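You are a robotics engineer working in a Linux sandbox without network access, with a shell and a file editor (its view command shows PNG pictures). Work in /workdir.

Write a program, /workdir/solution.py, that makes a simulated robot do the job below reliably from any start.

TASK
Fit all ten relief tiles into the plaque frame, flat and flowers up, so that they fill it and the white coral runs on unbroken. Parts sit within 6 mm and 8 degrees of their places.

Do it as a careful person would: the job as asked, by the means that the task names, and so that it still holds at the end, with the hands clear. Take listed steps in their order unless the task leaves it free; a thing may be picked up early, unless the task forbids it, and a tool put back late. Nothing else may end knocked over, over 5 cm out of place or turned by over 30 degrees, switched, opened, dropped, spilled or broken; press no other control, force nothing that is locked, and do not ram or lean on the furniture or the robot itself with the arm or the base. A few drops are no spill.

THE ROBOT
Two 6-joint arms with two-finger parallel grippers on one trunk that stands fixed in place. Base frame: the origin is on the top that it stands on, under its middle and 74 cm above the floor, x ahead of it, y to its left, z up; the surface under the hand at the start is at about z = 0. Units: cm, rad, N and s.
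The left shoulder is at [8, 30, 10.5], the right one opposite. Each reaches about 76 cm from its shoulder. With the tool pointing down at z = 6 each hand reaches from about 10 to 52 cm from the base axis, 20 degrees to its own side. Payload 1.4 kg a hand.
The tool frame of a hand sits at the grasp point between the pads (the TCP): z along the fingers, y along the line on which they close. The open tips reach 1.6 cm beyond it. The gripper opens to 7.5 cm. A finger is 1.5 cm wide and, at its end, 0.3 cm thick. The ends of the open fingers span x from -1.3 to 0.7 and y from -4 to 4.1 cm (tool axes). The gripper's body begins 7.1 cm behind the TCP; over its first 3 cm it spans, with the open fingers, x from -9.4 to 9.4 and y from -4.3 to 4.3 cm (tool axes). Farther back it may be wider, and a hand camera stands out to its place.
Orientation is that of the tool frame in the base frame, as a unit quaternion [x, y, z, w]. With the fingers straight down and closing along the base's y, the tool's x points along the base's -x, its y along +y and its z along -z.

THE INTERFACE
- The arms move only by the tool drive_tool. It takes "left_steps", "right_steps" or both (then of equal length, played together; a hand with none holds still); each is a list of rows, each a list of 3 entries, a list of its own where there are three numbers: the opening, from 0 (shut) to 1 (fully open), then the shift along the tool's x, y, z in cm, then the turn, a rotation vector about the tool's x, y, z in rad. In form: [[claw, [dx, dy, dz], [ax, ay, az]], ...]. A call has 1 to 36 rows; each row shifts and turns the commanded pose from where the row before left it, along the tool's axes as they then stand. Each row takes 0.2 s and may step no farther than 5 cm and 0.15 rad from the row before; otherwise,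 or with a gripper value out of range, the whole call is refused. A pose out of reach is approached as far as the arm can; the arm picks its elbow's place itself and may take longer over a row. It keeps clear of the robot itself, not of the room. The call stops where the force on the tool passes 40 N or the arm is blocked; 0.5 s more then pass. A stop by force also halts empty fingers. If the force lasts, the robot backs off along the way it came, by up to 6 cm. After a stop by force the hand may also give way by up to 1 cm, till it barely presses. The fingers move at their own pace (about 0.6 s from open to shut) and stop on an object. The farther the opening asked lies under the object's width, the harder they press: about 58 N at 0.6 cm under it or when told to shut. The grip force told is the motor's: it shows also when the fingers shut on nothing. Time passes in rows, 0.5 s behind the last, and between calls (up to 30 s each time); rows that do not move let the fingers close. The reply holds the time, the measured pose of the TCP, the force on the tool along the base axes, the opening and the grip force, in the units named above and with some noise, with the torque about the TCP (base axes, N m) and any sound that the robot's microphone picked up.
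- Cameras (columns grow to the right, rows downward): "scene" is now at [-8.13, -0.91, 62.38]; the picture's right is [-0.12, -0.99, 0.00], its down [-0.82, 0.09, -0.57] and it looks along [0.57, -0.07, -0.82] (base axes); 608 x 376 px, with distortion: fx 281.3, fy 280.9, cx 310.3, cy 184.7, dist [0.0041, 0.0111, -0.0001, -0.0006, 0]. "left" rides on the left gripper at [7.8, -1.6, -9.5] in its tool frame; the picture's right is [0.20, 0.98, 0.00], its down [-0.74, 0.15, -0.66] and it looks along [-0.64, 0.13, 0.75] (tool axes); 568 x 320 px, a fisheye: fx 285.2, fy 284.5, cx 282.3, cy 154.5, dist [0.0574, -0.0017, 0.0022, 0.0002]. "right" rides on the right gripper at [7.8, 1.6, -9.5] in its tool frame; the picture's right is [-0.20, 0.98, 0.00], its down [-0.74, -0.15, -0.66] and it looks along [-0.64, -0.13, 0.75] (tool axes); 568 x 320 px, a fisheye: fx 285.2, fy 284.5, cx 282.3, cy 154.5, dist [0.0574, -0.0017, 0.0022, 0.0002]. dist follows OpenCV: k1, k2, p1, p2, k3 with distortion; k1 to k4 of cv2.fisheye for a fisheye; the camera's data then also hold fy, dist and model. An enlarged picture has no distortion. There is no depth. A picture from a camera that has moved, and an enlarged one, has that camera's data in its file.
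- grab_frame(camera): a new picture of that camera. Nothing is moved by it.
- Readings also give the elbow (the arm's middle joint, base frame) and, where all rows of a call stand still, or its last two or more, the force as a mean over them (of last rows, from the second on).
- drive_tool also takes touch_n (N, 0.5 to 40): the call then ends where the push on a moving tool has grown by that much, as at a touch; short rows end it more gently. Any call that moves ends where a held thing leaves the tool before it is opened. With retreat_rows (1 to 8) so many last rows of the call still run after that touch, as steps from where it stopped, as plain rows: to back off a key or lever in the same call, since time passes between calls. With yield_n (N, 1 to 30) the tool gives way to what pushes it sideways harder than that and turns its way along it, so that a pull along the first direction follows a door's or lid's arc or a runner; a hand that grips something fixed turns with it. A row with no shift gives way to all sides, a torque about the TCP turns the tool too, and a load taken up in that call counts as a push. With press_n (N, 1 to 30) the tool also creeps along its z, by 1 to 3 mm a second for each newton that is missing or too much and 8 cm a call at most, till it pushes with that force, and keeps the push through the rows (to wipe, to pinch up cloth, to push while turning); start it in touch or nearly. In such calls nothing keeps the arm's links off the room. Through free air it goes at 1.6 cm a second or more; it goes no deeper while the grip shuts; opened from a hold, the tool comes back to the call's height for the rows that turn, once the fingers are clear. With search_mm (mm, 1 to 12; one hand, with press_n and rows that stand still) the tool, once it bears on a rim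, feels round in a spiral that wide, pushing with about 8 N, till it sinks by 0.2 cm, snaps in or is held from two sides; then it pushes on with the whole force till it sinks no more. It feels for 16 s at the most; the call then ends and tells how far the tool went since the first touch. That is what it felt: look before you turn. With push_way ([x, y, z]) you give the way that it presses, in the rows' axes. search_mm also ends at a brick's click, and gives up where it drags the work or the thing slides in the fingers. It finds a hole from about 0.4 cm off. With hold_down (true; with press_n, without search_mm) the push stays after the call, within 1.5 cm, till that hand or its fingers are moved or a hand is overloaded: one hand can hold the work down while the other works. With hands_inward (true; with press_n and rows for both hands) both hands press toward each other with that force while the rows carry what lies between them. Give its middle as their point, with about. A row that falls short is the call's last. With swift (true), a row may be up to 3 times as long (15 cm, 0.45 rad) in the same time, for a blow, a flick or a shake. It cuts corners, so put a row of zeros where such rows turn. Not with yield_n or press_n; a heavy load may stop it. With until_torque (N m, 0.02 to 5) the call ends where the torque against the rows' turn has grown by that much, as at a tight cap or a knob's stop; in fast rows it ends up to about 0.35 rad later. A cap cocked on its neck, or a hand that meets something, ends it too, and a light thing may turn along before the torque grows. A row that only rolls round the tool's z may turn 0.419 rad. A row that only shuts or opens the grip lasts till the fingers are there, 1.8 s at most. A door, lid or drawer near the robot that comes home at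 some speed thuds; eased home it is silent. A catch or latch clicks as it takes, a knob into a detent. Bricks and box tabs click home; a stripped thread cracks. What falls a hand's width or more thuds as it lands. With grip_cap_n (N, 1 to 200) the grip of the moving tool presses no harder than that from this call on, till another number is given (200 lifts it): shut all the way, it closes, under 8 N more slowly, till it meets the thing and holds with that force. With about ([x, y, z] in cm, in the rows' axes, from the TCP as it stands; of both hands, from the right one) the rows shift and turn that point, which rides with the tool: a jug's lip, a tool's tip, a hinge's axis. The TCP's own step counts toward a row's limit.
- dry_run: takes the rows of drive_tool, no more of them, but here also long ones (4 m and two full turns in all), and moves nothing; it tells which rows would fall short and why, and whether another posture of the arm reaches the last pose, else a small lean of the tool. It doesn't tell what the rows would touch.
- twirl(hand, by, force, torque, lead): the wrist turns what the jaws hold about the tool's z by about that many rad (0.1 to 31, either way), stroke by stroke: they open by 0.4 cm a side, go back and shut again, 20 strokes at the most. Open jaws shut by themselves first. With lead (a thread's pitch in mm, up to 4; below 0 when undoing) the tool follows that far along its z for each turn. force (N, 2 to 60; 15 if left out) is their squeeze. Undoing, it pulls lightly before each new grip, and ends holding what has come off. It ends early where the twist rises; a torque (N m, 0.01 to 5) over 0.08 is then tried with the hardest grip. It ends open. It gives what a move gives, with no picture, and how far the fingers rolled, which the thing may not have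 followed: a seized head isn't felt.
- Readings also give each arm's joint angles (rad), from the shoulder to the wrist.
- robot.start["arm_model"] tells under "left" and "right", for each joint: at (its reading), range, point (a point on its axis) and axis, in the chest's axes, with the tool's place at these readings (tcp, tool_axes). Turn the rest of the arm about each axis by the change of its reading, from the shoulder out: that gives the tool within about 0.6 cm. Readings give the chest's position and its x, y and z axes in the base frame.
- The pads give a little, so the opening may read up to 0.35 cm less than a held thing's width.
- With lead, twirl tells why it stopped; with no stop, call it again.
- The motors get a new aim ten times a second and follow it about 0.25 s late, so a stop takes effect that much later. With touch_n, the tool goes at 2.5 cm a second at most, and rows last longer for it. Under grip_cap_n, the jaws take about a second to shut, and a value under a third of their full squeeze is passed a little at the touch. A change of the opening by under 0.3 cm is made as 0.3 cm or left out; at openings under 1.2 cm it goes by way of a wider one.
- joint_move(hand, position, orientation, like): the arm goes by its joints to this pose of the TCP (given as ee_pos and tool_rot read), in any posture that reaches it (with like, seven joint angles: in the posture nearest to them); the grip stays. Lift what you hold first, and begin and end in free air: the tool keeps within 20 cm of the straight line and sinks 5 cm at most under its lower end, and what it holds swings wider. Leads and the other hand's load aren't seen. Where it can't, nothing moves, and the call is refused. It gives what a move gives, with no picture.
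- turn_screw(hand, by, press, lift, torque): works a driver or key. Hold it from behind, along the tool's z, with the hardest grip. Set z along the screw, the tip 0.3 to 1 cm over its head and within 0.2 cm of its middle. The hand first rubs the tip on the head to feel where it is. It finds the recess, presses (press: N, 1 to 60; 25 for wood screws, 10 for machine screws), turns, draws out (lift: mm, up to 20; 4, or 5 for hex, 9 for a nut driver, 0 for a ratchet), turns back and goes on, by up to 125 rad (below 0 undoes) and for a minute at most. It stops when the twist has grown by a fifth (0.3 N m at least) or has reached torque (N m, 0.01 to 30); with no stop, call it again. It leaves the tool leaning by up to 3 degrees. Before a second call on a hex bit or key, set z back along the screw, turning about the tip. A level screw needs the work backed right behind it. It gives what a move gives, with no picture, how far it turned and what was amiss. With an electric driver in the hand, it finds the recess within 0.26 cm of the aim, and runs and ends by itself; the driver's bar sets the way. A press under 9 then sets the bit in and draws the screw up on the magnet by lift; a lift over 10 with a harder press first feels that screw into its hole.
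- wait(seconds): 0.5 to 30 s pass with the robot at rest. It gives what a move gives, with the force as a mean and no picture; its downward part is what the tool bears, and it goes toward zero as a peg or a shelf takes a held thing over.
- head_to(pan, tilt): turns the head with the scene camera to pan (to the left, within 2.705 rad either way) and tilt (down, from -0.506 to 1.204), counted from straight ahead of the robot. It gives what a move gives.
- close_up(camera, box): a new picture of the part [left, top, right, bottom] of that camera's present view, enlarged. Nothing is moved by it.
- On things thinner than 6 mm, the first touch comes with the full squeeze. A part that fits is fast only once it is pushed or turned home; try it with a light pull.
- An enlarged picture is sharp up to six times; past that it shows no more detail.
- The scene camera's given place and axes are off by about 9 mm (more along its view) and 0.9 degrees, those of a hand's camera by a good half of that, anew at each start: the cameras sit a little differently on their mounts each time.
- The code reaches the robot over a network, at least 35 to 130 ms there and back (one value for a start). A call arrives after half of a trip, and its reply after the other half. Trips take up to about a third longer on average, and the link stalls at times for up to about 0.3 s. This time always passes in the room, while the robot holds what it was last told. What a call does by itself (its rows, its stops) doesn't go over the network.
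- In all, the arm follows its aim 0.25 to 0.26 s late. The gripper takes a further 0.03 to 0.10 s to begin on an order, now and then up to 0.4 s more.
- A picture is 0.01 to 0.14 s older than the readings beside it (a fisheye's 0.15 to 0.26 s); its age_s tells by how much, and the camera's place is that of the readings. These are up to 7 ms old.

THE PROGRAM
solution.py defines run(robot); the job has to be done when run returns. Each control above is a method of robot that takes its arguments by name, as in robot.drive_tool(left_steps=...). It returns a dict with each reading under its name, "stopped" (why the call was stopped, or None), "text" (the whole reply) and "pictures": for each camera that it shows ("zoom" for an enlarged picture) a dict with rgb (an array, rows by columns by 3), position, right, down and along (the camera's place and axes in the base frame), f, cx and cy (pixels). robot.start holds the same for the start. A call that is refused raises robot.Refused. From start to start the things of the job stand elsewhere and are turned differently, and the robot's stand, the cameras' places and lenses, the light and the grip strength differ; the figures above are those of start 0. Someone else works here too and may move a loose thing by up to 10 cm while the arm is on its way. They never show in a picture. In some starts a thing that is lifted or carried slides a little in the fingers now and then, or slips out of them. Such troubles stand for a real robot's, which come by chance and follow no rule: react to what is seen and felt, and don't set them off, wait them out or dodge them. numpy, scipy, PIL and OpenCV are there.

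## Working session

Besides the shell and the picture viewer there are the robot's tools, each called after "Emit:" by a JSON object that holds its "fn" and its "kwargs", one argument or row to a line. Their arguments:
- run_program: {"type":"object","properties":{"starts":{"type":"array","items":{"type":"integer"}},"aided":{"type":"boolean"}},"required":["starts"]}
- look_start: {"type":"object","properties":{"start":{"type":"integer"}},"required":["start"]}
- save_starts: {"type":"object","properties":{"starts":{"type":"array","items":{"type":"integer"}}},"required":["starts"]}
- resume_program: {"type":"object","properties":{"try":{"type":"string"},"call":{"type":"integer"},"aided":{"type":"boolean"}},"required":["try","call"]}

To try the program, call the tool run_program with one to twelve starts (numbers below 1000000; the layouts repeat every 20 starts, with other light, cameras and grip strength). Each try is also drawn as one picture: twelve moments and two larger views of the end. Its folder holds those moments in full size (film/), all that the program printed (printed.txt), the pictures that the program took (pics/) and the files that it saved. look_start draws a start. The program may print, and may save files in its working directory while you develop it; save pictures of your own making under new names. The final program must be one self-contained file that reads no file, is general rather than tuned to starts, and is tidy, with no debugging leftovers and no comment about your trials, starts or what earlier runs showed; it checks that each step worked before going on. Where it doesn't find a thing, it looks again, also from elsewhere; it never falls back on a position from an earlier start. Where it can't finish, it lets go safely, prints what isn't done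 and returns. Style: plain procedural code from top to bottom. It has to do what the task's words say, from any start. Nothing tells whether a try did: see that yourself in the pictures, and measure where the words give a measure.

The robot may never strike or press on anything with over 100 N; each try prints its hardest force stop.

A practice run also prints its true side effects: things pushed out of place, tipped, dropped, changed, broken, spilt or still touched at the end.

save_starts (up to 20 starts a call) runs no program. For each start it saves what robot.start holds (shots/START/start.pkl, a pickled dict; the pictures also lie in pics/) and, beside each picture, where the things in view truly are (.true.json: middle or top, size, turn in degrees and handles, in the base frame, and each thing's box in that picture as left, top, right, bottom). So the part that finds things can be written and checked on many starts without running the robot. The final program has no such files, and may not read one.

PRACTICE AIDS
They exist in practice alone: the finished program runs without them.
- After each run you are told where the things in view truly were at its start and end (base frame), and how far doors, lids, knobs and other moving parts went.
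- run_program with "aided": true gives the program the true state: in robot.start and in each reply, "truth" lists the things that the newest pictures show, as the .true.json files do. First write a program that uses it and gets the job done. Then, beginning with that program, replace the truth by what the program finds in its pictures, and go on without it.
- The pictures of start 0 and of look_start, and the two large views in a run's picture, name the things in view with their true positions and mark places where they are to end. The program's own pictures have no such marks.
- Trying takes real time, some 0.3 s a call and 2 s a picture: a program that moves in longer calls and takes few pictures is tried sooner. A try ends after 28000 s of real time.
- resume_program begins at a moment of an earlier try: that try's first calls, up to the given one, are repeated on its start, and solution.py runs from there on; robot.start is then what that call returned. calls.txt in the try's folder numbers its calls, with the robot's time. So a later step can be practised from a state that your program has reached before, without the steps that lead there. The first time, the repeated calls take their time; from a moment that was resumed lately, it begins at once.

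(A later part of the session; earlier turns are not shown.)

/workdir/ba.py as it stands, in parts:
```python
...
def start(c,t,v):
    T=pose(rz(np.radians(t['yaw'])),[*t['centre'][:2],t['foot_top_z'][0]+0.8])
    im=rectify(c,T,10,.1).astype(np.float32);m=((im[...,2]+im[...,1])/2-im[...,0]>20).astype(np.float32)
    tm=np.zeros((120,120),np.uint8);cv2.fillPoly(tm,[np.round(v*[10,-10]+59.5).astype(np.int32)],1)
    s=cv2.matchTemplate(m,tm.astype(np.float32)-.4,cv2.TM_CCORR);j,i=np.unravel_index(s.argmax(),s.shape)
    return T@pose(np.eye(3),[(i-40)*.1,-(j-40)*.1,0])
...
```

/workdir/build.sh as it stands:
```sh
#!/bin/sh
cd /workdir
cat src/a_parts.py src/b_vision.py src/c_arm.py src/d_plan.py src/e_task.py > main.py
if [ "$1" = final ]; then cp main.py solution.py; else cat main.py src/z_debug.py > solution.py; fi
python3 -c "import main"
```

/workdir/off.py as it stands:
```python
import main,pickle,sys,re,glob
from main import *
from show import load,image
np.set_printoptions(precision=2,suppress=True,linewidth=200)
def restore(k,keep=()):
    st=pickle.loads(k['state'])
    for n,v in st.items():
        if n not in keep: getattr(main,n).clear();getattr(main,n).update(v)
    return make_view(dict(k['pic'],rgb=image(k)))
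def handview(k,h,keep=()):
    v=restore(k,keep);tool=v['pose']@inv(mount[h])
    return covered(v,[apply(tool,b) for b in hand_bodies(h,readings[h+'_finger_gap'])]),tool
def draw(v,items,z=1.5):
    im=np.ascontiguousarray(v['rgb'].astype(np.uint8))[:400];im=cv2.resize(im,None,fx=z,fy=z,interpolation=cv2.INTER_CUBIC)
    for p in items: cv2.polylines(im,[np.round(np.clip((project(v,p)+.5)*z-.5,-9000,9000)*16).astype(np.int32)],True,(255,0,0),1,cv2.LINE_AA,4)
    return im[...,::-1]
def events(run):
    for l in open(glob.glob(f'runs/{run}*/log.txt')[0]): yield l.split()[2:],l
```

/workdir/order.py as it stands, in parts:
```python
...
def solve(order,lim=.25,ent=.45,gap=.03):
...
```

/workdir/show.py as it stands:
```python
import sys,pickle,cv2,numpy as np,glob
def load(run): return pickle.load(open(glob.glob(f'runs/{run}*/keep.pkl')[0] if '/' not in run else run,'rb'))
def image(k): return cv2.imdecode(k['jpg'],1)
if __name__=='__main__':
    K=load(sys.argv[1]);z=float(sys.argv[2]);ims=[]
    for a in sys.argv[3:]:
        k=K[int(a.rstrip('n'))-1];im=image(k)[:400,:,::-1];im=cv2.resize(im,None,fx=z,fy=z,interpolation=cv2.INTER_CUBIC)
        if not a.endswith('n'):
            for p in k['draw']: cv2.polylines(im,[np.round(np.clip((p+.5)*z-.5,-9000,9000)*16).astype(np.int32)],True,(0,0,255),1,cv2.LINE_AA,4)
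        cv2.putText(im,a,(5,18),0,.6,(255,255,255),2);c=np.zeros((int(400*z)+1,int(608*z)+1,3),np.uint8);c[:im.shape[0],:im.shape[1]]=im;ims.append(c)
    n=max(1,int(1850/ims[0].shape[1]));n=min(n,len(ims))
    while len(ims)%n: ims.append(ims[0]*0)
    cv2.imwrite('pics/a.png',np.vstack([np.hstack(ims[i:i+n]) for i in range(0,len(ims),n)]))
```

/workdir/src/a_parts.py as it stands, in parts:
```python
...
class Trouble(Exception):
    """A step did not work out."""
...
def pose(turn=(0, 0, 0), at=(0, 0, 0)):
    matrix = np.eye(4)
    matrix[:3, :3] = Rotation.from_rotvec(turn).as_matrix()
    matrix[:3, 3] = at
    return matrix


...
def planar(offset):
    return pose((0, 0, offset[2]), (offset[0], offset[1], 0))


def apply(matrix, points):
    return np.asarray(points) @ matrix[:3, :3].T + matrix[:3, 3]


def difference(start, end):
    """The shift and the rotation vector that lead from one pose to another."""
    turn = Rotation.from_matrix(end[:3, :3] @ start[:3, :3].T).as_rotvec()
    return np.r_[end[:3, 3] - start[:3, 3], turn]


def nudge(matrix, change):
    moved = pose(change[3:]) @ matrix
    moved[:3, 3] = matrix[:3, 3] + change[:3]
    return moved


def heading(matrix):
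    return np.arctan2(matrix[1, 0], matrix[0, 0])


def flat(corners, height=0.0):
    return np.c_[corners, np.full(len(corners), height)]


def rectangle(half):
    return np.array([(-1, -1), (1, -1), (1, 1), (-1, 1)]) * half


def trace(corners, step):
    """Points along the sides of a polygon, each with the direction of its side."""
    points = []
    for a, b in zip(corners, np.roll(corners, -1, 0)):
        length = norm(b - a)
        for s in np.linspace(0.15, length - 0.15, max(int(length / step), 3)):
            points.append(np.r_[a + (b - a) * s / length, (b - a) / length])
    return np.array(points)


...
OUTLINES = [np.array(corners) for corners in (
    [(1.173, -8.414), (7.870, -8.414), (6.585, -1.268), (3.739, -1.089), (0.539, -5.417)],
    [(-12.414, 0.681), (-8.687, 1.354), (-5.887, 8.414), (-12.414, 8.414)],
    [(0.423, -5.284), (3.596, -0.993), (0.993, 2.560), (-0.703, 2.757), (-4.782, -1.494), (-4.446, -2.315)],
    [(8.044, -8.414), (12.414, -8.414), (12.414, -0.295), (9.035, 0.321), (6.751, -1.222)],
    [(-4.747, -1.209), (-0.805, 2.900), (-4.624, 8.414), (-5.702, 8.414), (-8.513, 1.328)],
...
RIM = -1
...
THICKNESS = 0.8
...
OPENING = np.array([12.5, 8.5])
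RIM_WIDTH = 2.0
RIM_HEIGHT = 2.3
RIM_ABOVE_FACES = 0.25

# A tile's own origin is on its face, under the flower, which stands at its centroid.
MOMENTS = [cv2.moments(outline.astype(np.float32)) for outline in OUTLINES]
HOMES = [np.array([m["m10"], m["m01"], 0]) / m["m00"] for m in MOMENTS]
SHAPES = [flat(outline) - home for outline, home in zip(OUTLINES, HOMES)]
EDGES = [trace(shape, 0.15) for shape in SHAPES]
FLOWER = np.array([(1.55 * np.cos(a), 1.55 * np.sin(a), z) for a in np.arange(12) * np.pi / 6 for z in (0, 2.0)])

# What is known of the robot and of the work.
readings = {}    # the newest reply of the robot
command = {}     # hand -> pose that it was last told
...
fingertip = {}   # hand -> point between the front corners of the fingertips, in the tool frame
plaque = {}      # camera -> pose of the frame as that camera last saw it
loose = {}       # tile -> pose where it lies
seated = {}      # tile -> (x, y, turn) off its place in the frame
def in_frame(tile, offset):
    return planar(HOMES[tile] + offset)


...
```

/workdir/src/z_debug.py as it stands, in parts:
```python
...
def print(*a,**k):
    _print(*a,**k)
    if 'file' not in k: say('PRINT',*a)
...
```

View /workdir/pics/a.png

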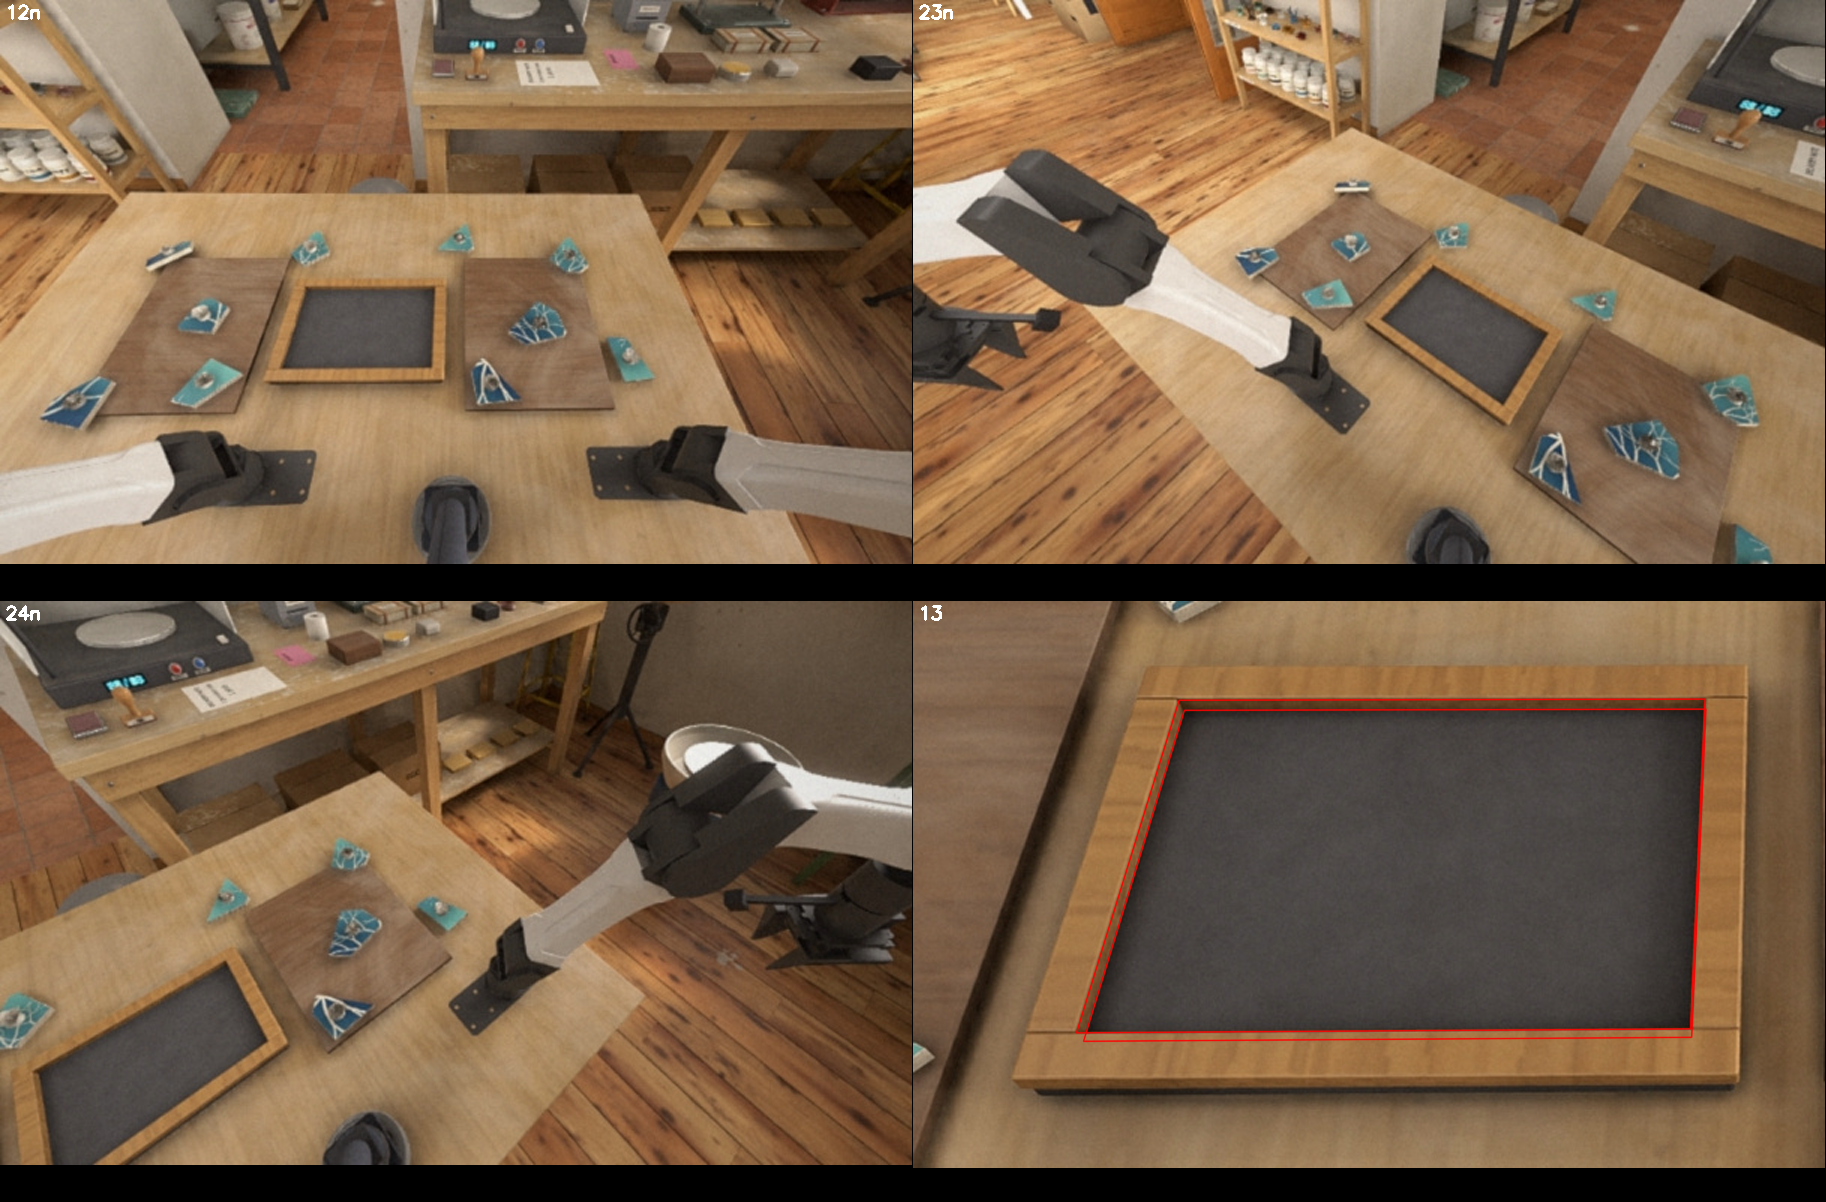

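```bash
cd /workdir && cp -r src src_v1 && python3 - <<'E'
import re
s=open('src/a_parts.py').read()
s=s.replace('''def trace(corners, step):
    """Points along the sides of a polygon, each with the direction of its side."""
''','''def trace(corners, step, channel):
    """Edge points along a polygon: each a place, the direction of its side and the channel that shows it."""
''').replace("(b - a) / length])","(b - a) / length, channel])")
s=s.replace('''RIM_ABOVE_FACES = 0.25
''','''RIM_ABOVE_FACES = 0.25
# The colour channels that tell the tiles, the coral and the wood apart.
BLUE, DIM, WARM, WOOD = range(4)
''')
s=s.replace("EDGES = [trace(shape, 0.15) for shape in SHAPES]","EDGES = [trace(shape, 0.15, BLUE) for shape in SHAPES]")
s=s.replace('''
# What is known of the robot''','''
# The frame's origin is in the middle of its opening, level with the faces of the seated tiles.
INNER_EDGE = trace(flat(rectangle(OPENING + 0.02)[::-1], RIM_ABOVE_FACES), 0.2, WARM)
OUTER_EDGE = trace(flat(rectangle(OPENING + RIM_WIDTH + 0.06), RIM_ABOVE_FACES), 0.4, WARM)
FLOOR_EDGE = trace(flat(rectangle(OPENING + 0.07)[::-1], -THICKNESS), 0.2, WOOD)

# What is known of the robot''')
s=s.replace('''loose = {} ''','''coral = {}       # tile -> edge points of the coral on its face
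loose = {} ''')
open('src/a_parts.py','w').write(s)
E
cat > src/b_vision.py <<'E'


# ---------------------------------------------------------------- reading pictures

def make_view(picture):
    """A picture with its camera's pose, its colour channels and a mask of what is hidden."""
    camera = np.eye(4)
    camera[:3, :3] = Rotation.from_matrix(np.c_[picture["right"], picture["down"], picture["along"]]).as_matrix()
    camera[:3, 3] = picture["position"]
    red, green, blue = cv2.GaussianBlur(picture["rgb"].astype(np.float32), (0, 0), 0.6).transpose(2, 0, 1)
    warm = np.maximum(red - blue, 0)
    return {"pose": camera, "f": picture["f"], "centre": np.array([picture["cx"], picture["cy"]]),
            "channels": np.dstack([(green + blue) / 2 - red, (255 - red) / 2, warm, 200 * warm / (red + blue + 20)]),
            "hidden": np.zeros(red.shape, np.uint8)}


def project(view, points):
    local = apply(inv(view["pose"]), points)
    return view["centre"] + view["f"] * local[..., :2] / np.maximum(local[..., 2:], 0.5)


def sample(view, pixels):
    """The channels at some rows of pixels, and which of those pixels are not hidden."""
    x, y = np.moveaxis(pixels.astype(np.float32), -1, 0)
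    hidden = cv2.remap(view["hidden"], x, y, cv2.INTER_NEAREST, borderValue=1)
    return cv2.remap(view["channels"], x, y, cv2.INTER_LINEAR, borderMode=cv2.BORDER_REPLICATE), hidden == 0


def grid(xs, ys, height=0.0):
    x, y = np.meshgrid(xs, ys)
    return np.stack([x, y, np.full(x.shape, height)], -1)


def covered(view, bodies):
    """The view with the outlines of some convex bodies marked as hidden."""
    hidden = view["hidden"].copy()
    for points in bodies:
        corners = np.clip(project(view, points), -9000, 9000).astype(np.int32)
        cv2.fillConvexPoly(hidden, cv2.convexHull(corners), 1)
    return dict(view, hidden=hidden)


def slab(tile, where):
    """The corners of a tile's body, with a small margin."""
    face = SHAPES[tile] * 1.04
    return apply(where, np.r_[face, face - (0, 0, THICKNESS)])


def seated_slabs(frame):
    return [slab(tile, frame @ in_frame(tile, offset)) for tile, offset in seated.items()]


def stencil(corners, turn, half, density=5):
    """A polygon, turned and drawn at so many pixels to the centimetre."""
    image = np.zeros((2 * half + 1,) * 2, np.float32)
    pixels = apply(planar((0, 0, turn)), flat(corners[:, :2]))[:, :2] * density + half
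    return cv2.fillPoly(image, [np.round(pixels * 16).astype(np.int32)], 1, shift=4)


def in_sight(view, where, edges):
    """Those of a body's edge points that the view shows."""
    return edges[sample(view, project(view, apply(where, edges[None, :, :3])))[1][0]] if len(edges) else edges


def find_edges(view, where, edges, reach):
    """Near each edge point: the pixel at which its channel falls off outward, the normal, and if there is one."""
    pixels = project(view, apply(where, edges[:, :3]))
    along = project(view, apply(where, edges[:, :3] + 0.01 * edges[:, 3:6])) - pixels
    normals = np.c_[-along[:, 1], along[:, 0]] / (norm(along, axis=1)[:, None] + 1e-9)
    steps = np.arange(-reach - 1.5, reach + 1.6, 0.5)
    channels, shown = sample(view, pixels[:, None] + steps[None, :, None] * normals[:, None])
    each = np.arange(len(edges))
    profile = np.where(shown, channels[each, :, edges[:, 6].astype(int)], np.nan)
    fall = np.nan_to_num(profile[:, :-4] - profile[:, 4:]) * (profile[:, :-4] > 12)
    peak = (fall[:, 1:-1] >= fall[:, :-2]) & (fall[:, 1:-1] > fall[:, 2:]) & (fall[:, 1:-1] > 12)
    best = (np.minimum(fall[:, 1:-1], 35) * peak * (1 - 0.5 * abs(steps[3:-3]) / reach)).argmax(1)
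    before, top, after = (fall[each, best + i] for i in range(3))
    offset = steps[best + 3] + 0.25 * np.clip((before - after) / (before - 2 * top + after - 1e-6), -1, 1)
    return pixels + offset[:, None] * normals, normals, peak[each, best]


def fit_edges(view, start, parts, spread, reaches):
    """Moves a body, and tiles that lie on it, till their edges match the picture.

    A part is (edge points, place on the body or None). Returns the body's pose, the parts'
    places, and for each part how well each of its points matches, from 0 to 1.
    """
    body, moves = start, np.zeros((len(parts), 3))
    places = np.array([np.zeros(3) if place is None else place for _, place in parts])
    stiffness = np.diag(1 / np.square(np.r_[spread, [0.04, 0.04, 0.01] * len(parts)]))
    scale = view["f"] / max(norm(start[:3, 3] - view["pose"][:3, 3]), 8)
    for reach in reaches:
        reach_px = np.clip(reach * scale, 2, 70)
        found = [find_edges(view, body @ planar(place), edges, reach_px) for (edges, _), place in zip(parts, places + moves)]
        for tightness in (3, 4, 5, 6):
            width = max(reach_px / tightness, 0.45)
            system, matches = stiffness.copy(), []
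            pull = stiffness @ np.r_[difference(start, body), moves.ravel()]
            for i, ((edges, place), (pixels, normals, seen)) in enumerate(zip(parts, found)):
                where = body @ planar(places[i] + moves[i])
                points = apply(where, edges[:, :3])
                local = apply(inv(view["pose"]), points)
                depth = np.maximum(local[:, 2], 0.5)
                miss = np.sum((project(view, points) - pixels) * normals, 1)
                slope = np.c_[normals, -np.sum(normals * local[:, :2], 1) / depth] @ view["pose"][:3, :3].T
                slope *= view["f"] / depth[:, None]
                rows = np.zeros((len(points), len(pull)))
                rows[:, :6] = np.c_[slope, np.cross(points - body[:3, 3], slope)]
                if place is not None:
                    spin = np.cross(points - where[:3, 3], slope) @ body[:3, 2]
                    rows[:, 6 + 3 * i:9 + 3 * i] = np.c_[slope @ body[:3, :2], spin]
                # The coral's branches lie too close together to be told apart from far off.
                usable = seen & ((edges[:, 6] != DIM) | (reach < 0.35))
                weights = usable / np.square(2 * width * (1 + np.square(miss / width)))
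                system += rows.T @ (rows * weights[:, None])
                pull += rows.T @ (weights * miss)
                matches.append(seen * np.exp(-np.square(miss / 0.8)))
            step = -np.linalg.solve(system, pull)
            body, moves = nudge(body, step[:6]), moves + step[6:].reshape(-1, 3)
    return body, places + moves, matches


def best_matches(view, channel, level, plane, span, patterns, count):
    """Slides patterns over the picture laid flat on a plane; returns (name, pose) of the best ones."""
    half = len(patterns[0][2]) // 2
    steps = np.arange(-int(5 * span) - half, int(5 * span) + half + 1) / 5
    channels, shown = sample(view, project(view, apply(plane, grid(steps, steps))))
    signs = np.where(channels[..., channel] > level, 1, -1).astype(np.float32)
    signs = cv2.morphologyEx(signs, cv2.MORPH_CLOSE, np.ones((3, 3))) * shown
    scored = []
    for name, turn, pattern in patterns:
        _, score, _, (column, row) = cv2.minMaxLoc(cv2.matchTemplate(signs, pattern, cv2.TM_CCORR))
        scored.append((score / abs(pattern).sum(), name, plane @ planar((steps[column + half], steps[row + half], turn))))
    best = []
    for _, name, where in sorted(scored, key=lambda entry: -entry[0]):
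        if len(best) < count and all(same != name or distance(other, where, 6) > 2 for same, other in best):
            best.append((name, where))
    return best


# ---------------------------------------------------------------- seeing tiles

def tile_edges(tile):
    return np.r_[EDGES[tile], coral[tile]] if tile in coral else EDGES[tile]


def fit_tile(view, tile, guess, spread=(2, 2, 1, 0.15, 0.15, 0.5), reaches=(0.9, 0.6, 0.4, 0.25, 0.15, 0.1)):
    """A tile's pose near a guess, and the share of its edges that match there."""
    edges = in_sight(covered(view, [apply(guess, FLOWER)]), guess, tile_edges(tile))
    if len(edges) < 0.3 * len(tile_edges(tile)):
        return guess, 0.0
    where, _, matches = fit_edges(view, guess, [(edges, None)], spread, reaches)
    return where, matches[0].sum() / max(len(edges), 0.5 * len(tile_edges(tile)))


def learn_coral(view, tile, where):
    """Notes the borders of the coral on a tile's face, if this view shows more of them than any before."""
    steps = np.arange(-140, 141) / 20
    points = grid(steps, steps)
    channels, shown = sample(covered(view, [apply(where, FLOWER)]), project(view, apply(where, points)))
    face = cv2.erode(stencil(SHAPES[tile], 0, 140, 20) * shown, np.ones((9, 9))) > 0
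    dim = cv2.GaussianBlur(channels[..., DIM], (0, 0), 1)
    borders = np.nonzero(face & (cv2.Canny(dim.astype(np.uint8), 55, 70, L2gradient=True) > 0))
    rise_y, rise_x = (slope[borders] for slope in np.gradient(dim))
    ways = flat(np.c_[rise_y, -rise_x] / np.hypot(rise_x, rise_y)[:, None])
    edges = np.c_[points[borders], ways, np.full(len(ways), DIM)]
    edges = edges[np.random.default_rng(0).permutation(len(edges))[::4]]
    if len(edges) > len(coral.get(tile, ())):
        coral[tile] = edges


def identify(view, tiles, plane, span, others=()):
    """The tile that fits best within span of a plane's origin: (share matched, tile, pose)."""
    patterns = []
    for tile in tiles:
        for turn in np.radians(np.arange(0, 360, 8)):
            face = stencil(SHAPES[tile], turn, 35)
            patterns.append((tile, turn, cv2.circle(2 * face - cv2.dilate(face, np.ones((7, 7))), (35, 35), 7, 0, -1)))
    best = (0.0, None, None)
    for lean in ((0, 0, 0), (0.3, 0, 0), (-0.3, 0, 0), (0, 0.3, 0), (0, -0.3, 0)):
        for tile, guess in best_matches(covered(view, others), BLUE, 16, plane @ pose(lean), span, patterns, 8):
            where, share = fit_tile(view, tile, guess, (3, 3, 1.5, 0.2, 0.2, 1))
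            where, share = fit_tile(view, tile, where, reaches=(0.3, 0.15, 0.1))
            if share > best[0] and -1.5 < where[2, 3] < 7.5 and where[2, 2] > 0.7:
                best = (share, tile, where)
        if best[0] > 0.75:
            break
    return best


# ---------------------------------------------------------------- seeing the frame

def plaque_parts(view, frame):
    """The edges of the rim and of the seated tiles that the view should show."""
    tiles = {tile: frame @ in_frame(tile, offset) for tile, offset in seated.items()}
    view = covered(view, [apply(where, FLOWER) for where in tiles.values()])
    eye = apply(inv(frame), view["pose"][:3, 3])
    inner, outer, floor = (np.cross(eye - edges[:, :3], edges[:, 3:6])[:, 2] > 0
                           for edges in (INNER_EDGE, OUTER_EDGE, FLOOR_EDGE))
    # A bare wall that faces the camera shows wood down to the floor; elsewhere the wood ends at its top.
    for tile in seated:
        inner &= [cv2.pointPolygonTest(OUTLINES[tile].astype(np.float32), tuple(point), True) < -0.3
                  for point in INNER_EDGE[:, :2]]
    rim = np.r_[in_sight(view, frame, np.r_[INNER_EDGE[~inner], OUTER_EDGE[~outer]]),
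                in_sight(covered(view, seated_slabs(frame)), frame, FLOOR_EDGE[floor])]
    parts = {RIM: (rim, None)}
    for tile, where in tiles.items():
        parts[tile] = (in_sight(view, where, tile_edges(tile)), HOMES[tile] + seated[tile])
    return {name: part for name, part in parts.items() if len(part[0]) > 15}


def fit_plaque(view, frame, rough):
    """The frame's pose, each seated tile's (offset, share matched, share in view), and the share overall."""
    for reaches in ((5, 4, 3), (2.5, 1.8, 1.2), (0.9, 0.7), (0.5, 0.3), (0.2, 0.12))[0 if rough else 3:]:
        parts = plaque_parts(view, frame)
        if RIM not in parts:
            return frame, {}, 0.0
        if reaches[0] > 1:
            inner = np.array([np.r_[edge[:6], WOOD] for edge in parts[RIM][0] if all(abs(edge[:2]) < OPENING + 1)])
            parts = {RIM: (inner, None)} if len(inner) else parts
        frame, places, matches = fit_edges(view, frame, list(parts.values()), (1.5, 1.5, 1, 0.06, 0.06, 0.06), reaches)
    tiles = {name: (place - HOMES[name], match.mean(), len(match) / len(tile_edges(name)))
             for name, place, match in zip(parts, places, matches) if name != RIM}
    return frame, tiles, (matches[0].sum() / max(len(matches[0]), 100) + np.concatenate(matches).mean()) / 2


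def frame_guesses(view, middle, span):
    """Likely poses of the frame: a band of wood round a rectangle that is not of wood."""
    patterns = []
    for turn in np.radians(np.arange(-180, 0, 5)):
        outer, inner, core = (stencil(rectangle(OPENING + margin), turn, 90) for margin in (1.6, 0, -3))
        patterns.append((None, turn, (outer - inner) - 2 * (inner - core)))
    return [where for _, where in best_matches(view, WARM, 30, pose(at=middle), span, patterns, 3)]


def follow_plaque(view, camera):
    """Finds the frame and the seated tiles in a view, starting where the frame was last seen."""
    last = plaque.get(camera, plaque["scene"])
    best = fit_plaque(view, last, False)
    if best[2] < 0.7:
        seeds = [last] + frame_guesses(view, last[:3, 3], 14)
        random = np.random.default_rng(0)
        seeds += [nudge(seed, random.normal(0, (1, 1, 0.8, 0.04, 0.04, 0.03))) for seed in seeds[:2] * 10]
        for i, seed in enumerate(seeds):
            best = max(best, fit_plaque(view, seed, True), key=lambda result: result[2])
            if best[2] > 0.7 - 0.008 * i:
                break
    where, tiles, share = best
    if share < 0.45 or where[2, 2] < 0.97:
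        raise Trouble("the frame is not where it was expected")
    plaque[camera] = where
    for tile, (offset, match, visible) in tiles.items():
        if match > 0.5 and visible > 0.4:
            seated[tile] = offset


def lie_in_frame(camera, tile, where):
    """A tile's offset from its place, and the heights of its corners above the seated faces."""
    local = inv(plaque[camera]) @ where
    return np.r_[local[:2, 3], heading(local)] - HOMES[tile], apply(local, SHAPES[tile])[:, 2]


def judge(view, camera, tile, guess):
    """Notes a tile as seated if the view shows it flat in its place, and as loose if not."""
    where, share = fit_tile(view, tile, guess, (0.5, 0.5, 0.5, 0.1, 0.1, 0.1), (0.3, 0.2, 0.15, 0.1))
    offset, heights = lie_in_frame(camera, tile, where)
    seated.pop(tile, None)
    loose.pop(tile, None)
    if share > 0.4 and abs(heights).max() < 0.45 and norm(offset[:2]) < 0.55 and abs(offset[2]) < 0.1:
        seated[tile] = offset
    else:
        loose[tile] = where if share > 0.4 else guess


def even_ground(view):
    """Points of the work surface and how far each is from any edge, thing or change of colour."""
    points = grid(np.arange(2, 60, 0.5), np.arange(-55, 55, 0.5), 0.5)
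    channels, shown = sample(view, project(view, points))
    shade = np.log(cv2.GaussianBlur(265 - 2 * channels[..., DIM], (0, 0), 0.8))
    even = shown & (cv2.morphologyEx(shade, cv2.MORPH_GRADIENT, np.ones((3, 3))) < 0.12) & (channels[..., WARM] > 18)
    even &= (abs(apply(inv(plaque["scene"]), points)[..., :2]) > OPENING + RIM_WIDTH).any(-1)
    return points, 0.5 * cv2.distanceTransform(np.pad(even, 1).astype(np.uint8), cv2.DIST_L2, 5)[1:-1, 1:-1]


# ---------------------------------------------------------------- seeing the hand

def hand_bodies(hand, gap):
    """The two fingers and the gripper's body as convex bodies in the tool frame."""
    finger = np.array([(0.15, -0.1, 0.15), (0.15, 0.45, 0.15), (-1.2, -0.1, 0.15), (-1.2, 0.5, 0.15),
                       (0.7, -0.15, -7), (0.7, 2.3, -7), (-6.5, -0.15, -7), (-6.5, 3.9, -7)]) + (0, gap / 2, 0)
    body = np.array([(x, y, z) for x in (0, -9.9) for y in (-4.6, 4.6) for z in (-7.5, -12)])
    return [points + fingertip[hand] for points in (finger, finger * (1, -1, 1), body)]


def measure_fingertips(view, gap):
    """The point between the dark fingertips from a view in the tool frame, or None if they do not stand out."""
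    system, sides = [], []
    for y in (-gap / 2 - 0.15, gap / 2 + 0.15):
        curtain = grid(np.arange(-1.6, 1.6, 0.01) + y, np.arange(-1, 4, 0.01))[..., [2, 0, 1]]
        dim = sample(view, project(view, curtain))[0][..., DIM]
        dark = dim > 0.6 * np.percentile(dim[:30], 90) + 0.4 * np.median(dim)
        _, labels = cv2.connectedComponents(dark.astype(np.uint8))
        if not labels[0].any():
            return None
        finger = labels == np.bincount(labels[0][labels[0] > 0]).argmax()
        end = np.nonzero(finger.any(1))[0].max()
        across = np.nonzero(finger[max(end - 10, 0)])[0]
        if len(across) > 45 or end > 490:
            return None
        way = curtain[end, int(across.mean())] - view["pose"][:3, 3]
        off_ray = np.eye(3) - np.outer(way, way) / (way @ way)
        system.append(off_ray)
        sides.append(off_ray @ (view["pose"][:3, 3] - (0, y, 0)))
    point, residue = np.linalg.lstsq(np.vstack(system), np.concatenate(sides), rcond=None)[:2]
    return point if residue[0] < 0.012 and norm(point - (0.5, 0, 1.7)) < 2.5 else None
E
python3 - <<'E'
s=open('/workdir/src/a_parts.py').read()
s=s.replace('''def nudge(''','''def distance(start, end, lever):
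    """How far apart two poses are, with the turn counted at the end of a lever."""
    return norm(difference(start, end) * (1, 1, 1, lever, lever, lever))


def nudge(''')
open('/workdir/src/a_parts.py','w').write(s)
E
./build.sh
cat > rp.py <<'E'
"""replay: learn coral from sight pictures, refit held + plaque"""
from off import *
import time
run=sys.argv[1];K=load(run);lo,hi=int(sys.argv[2]),int(sys.argv[3])
KEEP=('plaque','seated','coral','loose')
def pnp(k,v,t,j=0):
    Km=np.array([[v['f'],0,v['centre'][0]],[0,v['f'],v['centre'][1]],[0,0,1]])
    _,r,p=cv2.solvePnP(SHAPES[t],k['draw'][j],Km,None,flags=cv2.SOLVEPNP_SQPNP);return v['pose']@pose(r.ravel(),p.ravel())
held={};h='left'
for w,l in events(run):
    if not w: continue
    if w[0]=='choose': h=[x for x in w if x in('left','right')][0]
    if w[0]=='sight':
        i=int(w[2][1:]);t=int(w[1]);v,tool=handview(K[i-1],h,KEEP);W=pnp(K[i-1],v,t,-1)
        W,s=fit_tile(v,t,W);n=len(coral.get(t,()))
        if s>.7: learn_coral(v,t,W)
        if lo<=i<=hi: print('sight',i,t,'%.2f'%s,n,len(coral.get(t,())))
    if w[0]=='held': held[int(w[2][1:])]=int(w[1])
    if w[0]=='survey' and 'scene' not in plaque: plaque['scene']=pickle.loads(K[24]['state'])['plaque']['scene']
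    if w[0]=='plaque' and w[2]!='scene':
        i=int(w[1][1:]);h=w[2]
        if i>hi: break
        v,tool=handview(K[i-1],h,KEEP);t0=time.time()
        if i in held:
            t=held[i];W,s=fit_tile(v,t,pnp(K[i-1],v,t),(0.5, 0.5, 0.5, 0.1, 0.1, 0.1), (0.3, 0.25, 0.15, 0.1))
            v=covered(v,[slab(t,W),apply(W,FLOWER)])
        else: seated[t]=o
        try: follow_plaque(v,h)
        except Trouble as e: print(i,e);continue
        F=plaque[h]
        if i not in held:
            W,s=fit_tile(v,t,F@in_frame(t,o),(0.5, 0.5, 0.5, 0.1, 0.1, 0.1), (0.3, 0.2, 0.15, 0.1))
        o,z=lie_in_frame(h,t,W)
        parts=plaque_parts(v,F);ms=fit_edges(v,F,list(parts.values()),[1e-4]*6,[.1])[2];e=parts[RIM][0];m=ms[0];out=(abs(e[:,:2])>OPENING+1).any(1)
        f=lambda k:'%d/%.2f'%(k.sum(),m[k].mean() if k.any() else 0)
        if i>=lo: print(i,t,'H' if i in held else 'R','%.2f'%s,F[:3,3],np.degrees(difference(pose((0,0,-np.pi/2)),F)[3:]).round(1),'top',f(~out&(e[:,6]==WARM)),'fl',f(e[:,6]==WOOD),'out',f(out),' '.join('%s:%.2f'%(n,x.mean()) for n,x in list(zip(parts,ms))[1:]),'off',o*[1,1,57],'z %.2f %.2f'%(z.min(),z.max()),'%.1fs'%(time.time()-t0))
pickle.dump(dict(coral=coral,seated=seated),open('/tmp/rp.pkl','wb'))
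E
python3 rp.py 009_start2 0 170 | grep -v sight
```

```text
31 1 H 0.90 [30.78 14.7   1.92] [-3.6  2.8  2.5] top 51/0.95 fl 271/0.70 out 158/0.85  off [-2.86 -2.17 -2.01] z 8.32 8.91 0.2s
32 1 H 0.87 [30.86 14.89  1.99] [-3.3  3.   2.5] top 0/0.00 fl 257/0.85 out 113/0.60  off [ 0.2  -0.46  0.22] z 3.12 3.29 0.0s
33 1 H 0.85 [30.9  14.93  1.99] [-3.5  3.   2.3] top 0/0.00 fl 228/0.78 out 113/0.60  off [ 0.24 -0.44  1.17] z 1.31 1.61 0.0s
34 1 H 0.85 [31.01 14.92  2.11] [-3.4  3.1  2.3] top 0/0.00 fl 185/0.86 out 109/0.55  off [-0.09 -0.27 -0.38] z 0.42 0.59 0.0s
35 1 H 0.87 [30.92 14.92  2.19] [-2.8  2.8  2.4] top 0/0.00 fl 156/0.85 out 106/0.64  off [-0.14  0.14 -0.17] z 0.00 0.10 0.0s
36 1 H 0.86 [30.94 14.93  2.16] [-3.   3.1  2.4] top 0/0.00 fl 156/0.81 out 105/0.68  off [-0.11  0.16 -0.35] z 0.05 0.14 0.0s
37 1 H 0.89 [30.94 15.03  2.2 ] [-2.9  2.9  2.6] top 0/0.00 fl 155/0.84 out 105/0.66  off [-0.15  0.15 -0.08] z -0.05 0.07 0.0s
38 1 R 0.88 [30.86 14.91  2.16] [-3.5  2.9  2.3] top 57/0.76 fl 228/0.66 out 121/0.75 1:0.71 off [-0.1   0.02  0.09] z 0.13 0.21 0.0s
46 7 H 0.58 [30.5  15.87  1.98] [-3.7  2.6  2.6] top 66/0.95 fl 151/0.79 out 119/0.66 1:0.87 off [1.17 0.2  0.27] z 4.63 5.58 0.1s
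47 7 H 0.53 [30.64 15.94  2.  ] [-4.   2.   2.2] top 68/0.92 fl 136/0.75 out 131/0.52 1:0.88 off [ 0.33 -0.51  0.35] z 2.59 3.20 0.0s
48 7 H 0.54 [30.48 15.98  1.85] [-4.   1.6  1.6] top 60/0.90 fl 132/0.68 out 124/0.59 1:0.82 off [ 0.65 -0.01  0.  ] z 1.53 2.02 0.0s
49 7 H 0.63 [30.45 16.06  1.8 ] [-3.9  1.9  1.5] top 55/0.95 fl 129/0.82 out 122/0.58 1:0.86 off [ 0.64 -0.03 -0.47] z 1.64 2.96 0.0s
50 7 H 0.54 [30.64 16.09  2.02] [-4.2  1.   2.3] top 63/0.92 fl 127/0.74 out 122/0.52 1:0.85 off [0.09 0.13 0.18] z 0.50 1.73 0.0s
51 7 H 0.54 [30.5  16.01  1.93] [-4.2  1.5  1.7] top 59/0.90 fl 130/0.72 out 123/0.54 1:0.83 off [0.43 0.12 0.23] z 1.30 1.84 0.0s
52 7 H 0.55 [30.47 16.18  1.78] [-4.   1.6  1.4] top 61/0.87 fl 123/0.64 out 119/0.67 1:0.70 off [ 0.67 -0.05 -0.25] z 0.64 1.01 0.2s
53 7 H 0.70 [30.49 16.3   1.79] [-4.   1.5  1.6] top 55/0.92 fl 117/0.62 out 115/0.57 1:0.88 off [ 0.06 -0.06 -0.07] z 0.60 2.28 0.2s
54 7 H 0.56 [30.64 16.1   2.07] [-4.3  0.8  2.3] top 61/0.84 fl 122/0.73 out 120/0.53 1:0.87 off [-0.16  0.2  -0.54] z 0.52 1.51 0.2s
55 7 H 0.55 [30.51 15.99  1.94] [-4.1  1.1  1.8] top 60/0.89 fl 131/0.67 out 124/0.57 1:0.87 off [ 0.4   0.13 -0.16] z 1.52 2.00 0.0s
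56 7 H 0.55 [30.51 16.2   1.82] [-4.1  1.2  1.8] top 62/0.84 fl 123/0.71 out 117/0.53 1:0.76 off [ 0.55 -0.07 -0.11] z 0.65 0.99 0.2s
57 7 H 0.69 [30.48 16.13  1.84] [-4.1  1.4  1.4] top 55/0.87 fl 117/0.69 out 113/0.53 1:0.91 off [-0.03 -0.17 -0.04] z 0.52 2.30 0.0s
58 7 H 0.56 [30.58 16.07  2.06] [-4.4  0.5  2.2] top 62/0.82 fl 123/0.74 out 120/0.48 1:0.87 off [-0.06  0.25 -0.44] z 0.67 1.77 0.2s
59 7 H 0.52 [30.56 16.23  1.89] [-4.2  1.4  2. ] top 62/0.87 fl 122/0.68 out 118/0.54 1:0.73 off [ 0.64 -0.04 -0.17] z 0.34 0.66 0.3s
60 7 H 0.54 [30.55 16.23  1.93] [-4.3  0.9  1.9] top 59/0.86 fl 119/0.76 out 116/0.50 1:0.85 off [-0.17  0.09  0.31] z 0.44 0.91 0.0s
61 7 R 0.71 [30.47 15.95  1.92] [-4.1  1.2  1.5] top 105/0.85 fl 129/0.69 out 128/0.67 1:0.87 7:0.64 off [-0.16  0.16 -0.11] z -0.36 -0.02 0.0s
67 5 H 0.63 [28.94 14.9   1.17] [-2.4  3.1  2. ] top 139/0.93 fl 157/0.75 out 150/0.67 1:0.29 7:0.21 off [-0.68  1.57 -1.86] z 5.34 6.21 0.6s
68 5 H 0.64 [28.97 15.27  0.92] [-2.   3.   2.2] top 139/0.92 fl 174/0.52 out 175/0.71 1:0.34 7:0.22 off [ 0.52  0.11 -0.98] z 3.31 3.59 0.9s
69 5 H 0.67 [29.23 15.25  0.92] [-2.2  3.4  2.3] top 126/0.89 fl 175/0.45 out 170/0.67 1:0.15 7:0.21 off [-0.05  0.21 -0.76] z 1.31 1.72 1.3s
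70 5 H 0.66 [29.18 15.16  1.04] [-2.   2.9  2.1] top 109/0.78 fl 170/0.73 out 159/0.43 1:0.24 7:0.21 off [0.18 0.33 1.11] z 0.45 1.20 1.4s
71 5 H 0.68 [29.33 15.14  0.91] [-1.6  3.2  2.5] top 109/0.33 fl 177/0.86 out 154/0.28 1:0.79 7:0.59 off [ 0.22  0.24 -0.8 ] z 0.40 0.59 1.3s
72 5 H 0.69 [29.32 15.18  0.96] [-1.6  3.2  2.4] top 105/0.43 fl 177/0.80 out 150/0.26 1:0.77 7:0.64 off [ 0.11  0.28 -0.44] z 0.24 0.53 1.2s
73 5 H 0.72 [29.36 15.16  1.02] [-1.6  3.3  2.3] top 101/0.45 fl 177/0.82 out 149/0.30 1:0.76 7:0.65 off [0.18 0.26 0.17] z 0.29 0.36 1.1s
74 5 H 0.72 [29.36 15.13  1.09] [-1.5  3.2  2.2] top 99/0.48 fl 179/0.79 out 145/0.31 1:0.77 7:0.64 off [0.14 0.29 0.09] z 0.24 0.40 1.1s
75 5 R 0.57 [29.27 15.16  1.19] [-2.4  3.8  2.2] top 173/0.71 fl 237/0.58 out 183/0.60 1:0.13 7:0.35 5:0.05 off [0.23 0.19 0.24] z 0.19 0.46 1.8s
84 4 H 0.83 [30.12 14.67  1.69] [-2.9  3.2  2.2] top 188/0.77 fl 188/0.69 out 186/0.70 1:0.79 7:0.38 5:0.08 off [-0.29 -1.06 -0.28] z 4.69 4.81 0.8s
85 4 H 0.82 [30.17 14.78  1.66] [-2.9  3.1  2.3] top 168/0.77 fl 193/0.68 out 173/0.51 1:0.76 7:0.40 5:0.03 off [ 0.43 -0.18 -0.54] z 2.86 3.05 1.0s
86 4 H 0.84 [30.25 14.84  1.68] [-2.9  3.1  2.2] top 161/0.80 fl 201/0.67 out 170/0.41 1:0.70 7:0.32 5:0.01 off [ 0.44 -0.17 -0.76] z 0.99 1.31 1.3s
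87 4 H 0.83 [30.28 14.82  1.74] [-3.   3.2  2.3] top 152/0.73 fl 184/0.69 out 167/0.35 1:0.65 7:0.30 5:0.01 off [ 0.36 -0.11 -0.5 ] z 0.38 0.55 1.5s
88 4 H 0.84 [30.39 14.96  1.73] [-3.   3.3  2.5] top 152/0.69 fl 197/0.71 out 166/0.40 1:0.69 7:0.54 5:0.01 off [ 0.06  0.05 -0.32] z 0.21 0.42 1.2s
89 4 H 0.79 [30.44 14.98  1.73] [-3.   3.3  2.5] top 150/0.72 fl 193/0.65 out 164/0.34 1:0.72 7:0.40 5:0.01 off [ 0.04  0.03 -0.44] z -0.17 0.13 1.3s
90 4 H 0.78 [30.44 14.99  1.75] [-3.   3.2  2.4] top 150/0.72 fl 189/0.72 out 164/0.37 1:0.68 7:0.36 5:0.01 off [ 0.01  0.07 -0.41] z -0.13 0.09 1.4s
91 4 R 0.73 [30.23 14.7   1.76] [-3.   3.   2.3] top 168/0.76 fl 231/0.79 out 176/0.45 1:0.74 7:0.41 5:0.04 4:0.71 off [-0.01  0.11 -0.28] z -0.10 -0.02 0.9s
119 8 R 0.02 [30.01 15.    1.57] [-3.3  3.4  2.3] top 231/0.85 fl 223/0.66 out 241/0.66 1:0.65 7:0.44 5:0.15 4:0.62 8:0.01 off [ 0.07 -0.01  0.22] z -0.06 0.00 1.0s
124 8 H 0.90 [30.27 15.1   1.75] [-2.9  3.2  2.5] top 118/0.72 fl 112/0.83 out 129/0.72 1:0.64 7:0.11 5:0.54 4:0.72 8:0.00 off [ 0.14 -0.51  0.01] z 4.88 5.04 1.0s
125 8 H 0.89 [30.38 15.16  1.76] [-2.9  3.3  2.5] top 107/0.78 fl 110/0.83 out 121/0.61 1:0.64 7:0.12 5:0.58 4:0.69 8:0.00 off [ 0.18 -0.42  0.06] z 3.00 3.18 0.9s
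126 8 H 0.90 [30.47 15.19  1.75] [-2.9  3.4  2.5] top 90/0.62 fl 105/0.85 out 119/0.63 1:0.69 7:0.12 5:0.61 4:0.63 8:0.00 off [ 0.29 -0.19 -0.09] z 1.27 1.51 1.0s
127 8 H 0.90 [30.49 15.23  1.78] [-2.9  3.4  2.5] top 89/0.62 fl 103/0.84 out 117/0.63 1:0.77 7:0.13 5:0.58 4:0.68 off [ 0.28 -0.49 -0.51] z 0.61 0.83 0.8s
128 8 H 0.88 [30.54 15.26  1.78] [-2.9  3.4  2.5] top 87/0.68 fl 101/0.84 out 115/0.51 1:0.78 7:0.13 5:0.56 4:0.66 off [ 0.23 -0.33 -0.32] z 0.18 0.33 0.9s
129 8 H 0.90 [30.6  15.34  1.77] [-2.8  3.4  2.7] top 85/0.68 fl 101/0.83 out 114/0.57 1:0.70 7:0.13 5:0.63 4:0.67 off [-0.02  0.02 -0.29] z 0.10 0.35 0.9s
130 8 H 0.89 [30.58 15.35  1.77] [-2.8  3.4  2.7] top 84/0.71 fl 101/0.85 out 114/0.52 1:0.69 7:0.12 5:0.61 4:0.65 off [-0.05  0.02 -0.47] z 0.07 0.35 0.9s
131 8 H 0.71 [30.58 15.28  1.8 ] [-2.7  3.3  2.7] top 83/0.77 fl 100/0.83 out 114/0.57 1:0.69 7:0.12 5:0.64 4:0.61 off [-0.26  0.19 -0.4 ] z -0.07 0.16 0.8s
132 8 R 0.71 [30.43 15.13  1.82] [-2.7  3.2  2.7] top 125/0.82 fl 108/0.89 out 136/0.72 1:0.67 7:0.10 5:0.71 4:0.58 8:0.72 off [-0.24  0.22 -0.72] z -0.23 0.06 0.3s
139 2 H 0.76 [30.22 15.15  1.42] [-2.9  3.9  2.2] top 226/0.90 fl 109/0.81 out 215/0.75 1:0.63 7:0.36 5:0.43 4:0.25 off [-0.07 -0.26 -0.08] z 5.42 5.75 0.0s
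140 2 H 0.74 [30.3  15.27  1.4 ] [-2.5  4.   2.6] top 213/0.90 fl 105/0.86 out 209/0.64 1:0.67 7:0.17 5:0.54 4:0.57 off [ 0.26  0.29 -0.27] z 2.92 3.20 0.5s
141 2 H 0.68 [30.4  15.37  1.41] [-2.7  3.9  2.5] top 208/0.86 fl 102/0.80 out 206/0.57 1:0.69 7:0.18 5:0.44 4:0.59 off [0.3  0.11 0.2 ] z 1.30 1.45 0.9s
142 2 H 0.68 [30.5  15.35  1.39] [-2.9  4.   2.4] top 205/0.85 fl 103/0.76 out 202/0.51 1:0.65 7:0.17 5:0.52 4:0.62 off [0.05 0.05 0.28] z 0.68 0.96 1.0s
143 2 H 0.67 [30.59 15.38  1.5 ] [-3.2  3.7  2.2] top 208/0.83 fl 103/0.81 out 201/0.56 1:0.71 7:0.25 5:0.54 4:0.60 off [ 0.12 -0.03 -0.12] z 0.93 1.41 0.7s
144 2 H 0.72 [30.54 15.36  1.53] [-3.3  3.8  2. ] top 212/0.82 fl 105/0.78 out 129/0.73 1:0.70 7:0.31 5:0.42 4:0.58 off [ 0.21  0.21 -0.8 ] z 1.19 2.12 0.4s
145 2 H 0.71 [30.48 15.43  1.44] [-3.   3.8  2.4] top 211/0.82 fl 99/0.71 out 202/0.58 1:0.68 7:0.28 5:0.41 4:0.62 8:0.66 off [ 0.52  0.23 -0.54] z 0.77 1.08 1.0s
146 2 H 0.69 [30.51 15.52  1.37] [-3.1  4.   2.4] top 207/0.78 fl 101/0.78 out 198/0.54 1:0.67 7:0.34 5:0.47 4:0.64 off [0.21 0.09 0.42] z 0.47 0.83 0.9s
147 2 H 0.72 [30.52 15.47  1.45] [-3.2  3.9  2.2] top 210/0.78 fl 103/0.81 out 197/0.61 1:0.66 7:0.31 5:0.31 4:0.61 off [0.3  0.26 0.44] z 1.05 1.13 0.9s
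148 2 H 0.70 [30.54 15.45  1.35] [-3.2  4.   2. ] top 207/0.78 fl 105/0.79 out 125/0.75 1:0.68 7:0.29 5:0.29 4:0.63 off [0.1  0.07 0.47] z 0.76 1.12 0.5s
149 2 H 0.69 [30.48 15.38  1.44] [-3.2  3.9  1.9] top 210/0.80 fl 103/0.81 out 197/0.58 1:0.68 7:0.31 5:0.37 4:0.60 off [0.3  0.32 0.05] z 0.97 1.14 0.8s
150 2 H 0.81 [30.54 15.51  1.41] [-3.2  3.9  2.2] top 209/0.78 fl 101/0.80 out 189/0.52 1:0.70 7:0.33 5:0.25 4:0.61 8:0.67 off [0.48 0.17 0.05] z 0.25 0.69 1.0s
151 2 H 0.81 [30.59 15.6   1.38] [-3.1  4.   2. ] top 201/0.76 fl 101/0.78 out 120/0.81 1:0.71 7:0.38 5:0.25 4:0.63 8:0.42 off [0.49 0.15 0.78] z -0.11 -0.06 0.3s
152 2 H 0.79 [30.64 15.64  1.42] [-3.2  3.9  2.1] top 202/0.77 fl 102/0.80 out 119/0.82 1:0.71 7:0.42 5:0.23 4:0.63 8:0.31 off [0.11 0.21 0.25] z -0.12 -0.04 0.3s
153 2 H 0.77 [30.63 15.65  1.45] [-3.3  3.8  2. ] top 201/0.80 fl 104/0.75 out 120/0.81 1:0.68 7:0.24 5:0.26 4:0.59 off [ 0.03  0.35 -0.04] z -0.21 0.04 0.5s
154 2 H 0.76 [30.57 15.65  1.45] [-3.   4.1  1.9] top 204/0.80 fl 104/0.79 out 120/0.82 1:0.69 7:0.25 5:0.25 4:0.66 off [-0.03  0.27  0.11] z 0.18 0.40 0.5s
155 2 R 0.80 [30.5  15.47  1.43] [-3.6  3.6  2. ] top 216/0.83 fl 101/0.70 out 137/0.71 1:0.72 7:0.28 5:0.19 4:0.57 8:0.33 2:0.61 off [ 0.04  0.33 -0.2 ] z -0.35 -0.12 0.8s
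163 0 H 0.73 [29.88 15.77  1.1 ] [-3.3  4.7  2. ] top 218/0.83 fl 88/0.80 out 129/0.61 1:0.56 7:0.48 5:0.30 4:0.54 8:0.76 2:0.29 off [ 0.49  0.15 -0.71] z 5.41 5.67 0.6s
164 0 H 0.76 [30.04 15.95  1.12] [-3.2  4.8  2.5] top 202/0.78 fl 85/0.79 out 126/0.74 1:0.59 7:0.56 5:0.32 4:0.58 8:0.75 2:0.50 off [0.47 0.23 0.26] z 3.16 3.37 0.4s
165 0 H 0.74 [30.16 15.92  1.13] [-3.2  4.7  2.4] top 209/0.76 fl 80/0.78 out 116/0.80 1:0.62 7:0.60 5:0.34 4:0.59 8:0.75 2:0.54 off [ 0.24  0.2  -0.27] z 1.41 1.71 0.2s
166 0 H 0.76 [30.17 15.96  1.13] [-3.3  4.7  2.4] top 207/0.74 fl 80/0.82 out 114/0.78 1:0.60 7:0.65 5:0.35 4:0.58 8:0.61 2:0.57 off [ 0.34  0.3  -0.61] z 1.31 1.60 0.3s
167 0 H 0.76 [30.19 15.94  1.15] [-3.2  4.6  2.2] top 211/0.69 fl 76/0.75 out 109/0.82 1:0.61 7:0.64 5:0.32 4:0.60 8:0.74 2:0.53 off [ 0.52  0.29 -0.42] z 0.74 0.97 0.5s
168 0 H 0.78 [30.24 16.    1.14] [-3.2  4.6  2.3] top 169/0.66 fl 75/0.80 out 106/0.85 1:0.54 7:0.64 5:0.23 4:0.58 8:0.60 2:0.68 off [ 0.57  0.34 -0.58] z 0.15 0.30 0.4s
170 0 R 0.11 [30.58 15.75  2.23] [-3.6  1.3  2.2] top 238/0.84 fl 2/0.00 out 137/0.83 1:0.08 7:0.22 5:0.22 4:0.18 8:0.77 2:0.11 0:0.09 off [ 0.59  0.41 -0.66] z -0.19 0.07 1.6s
```

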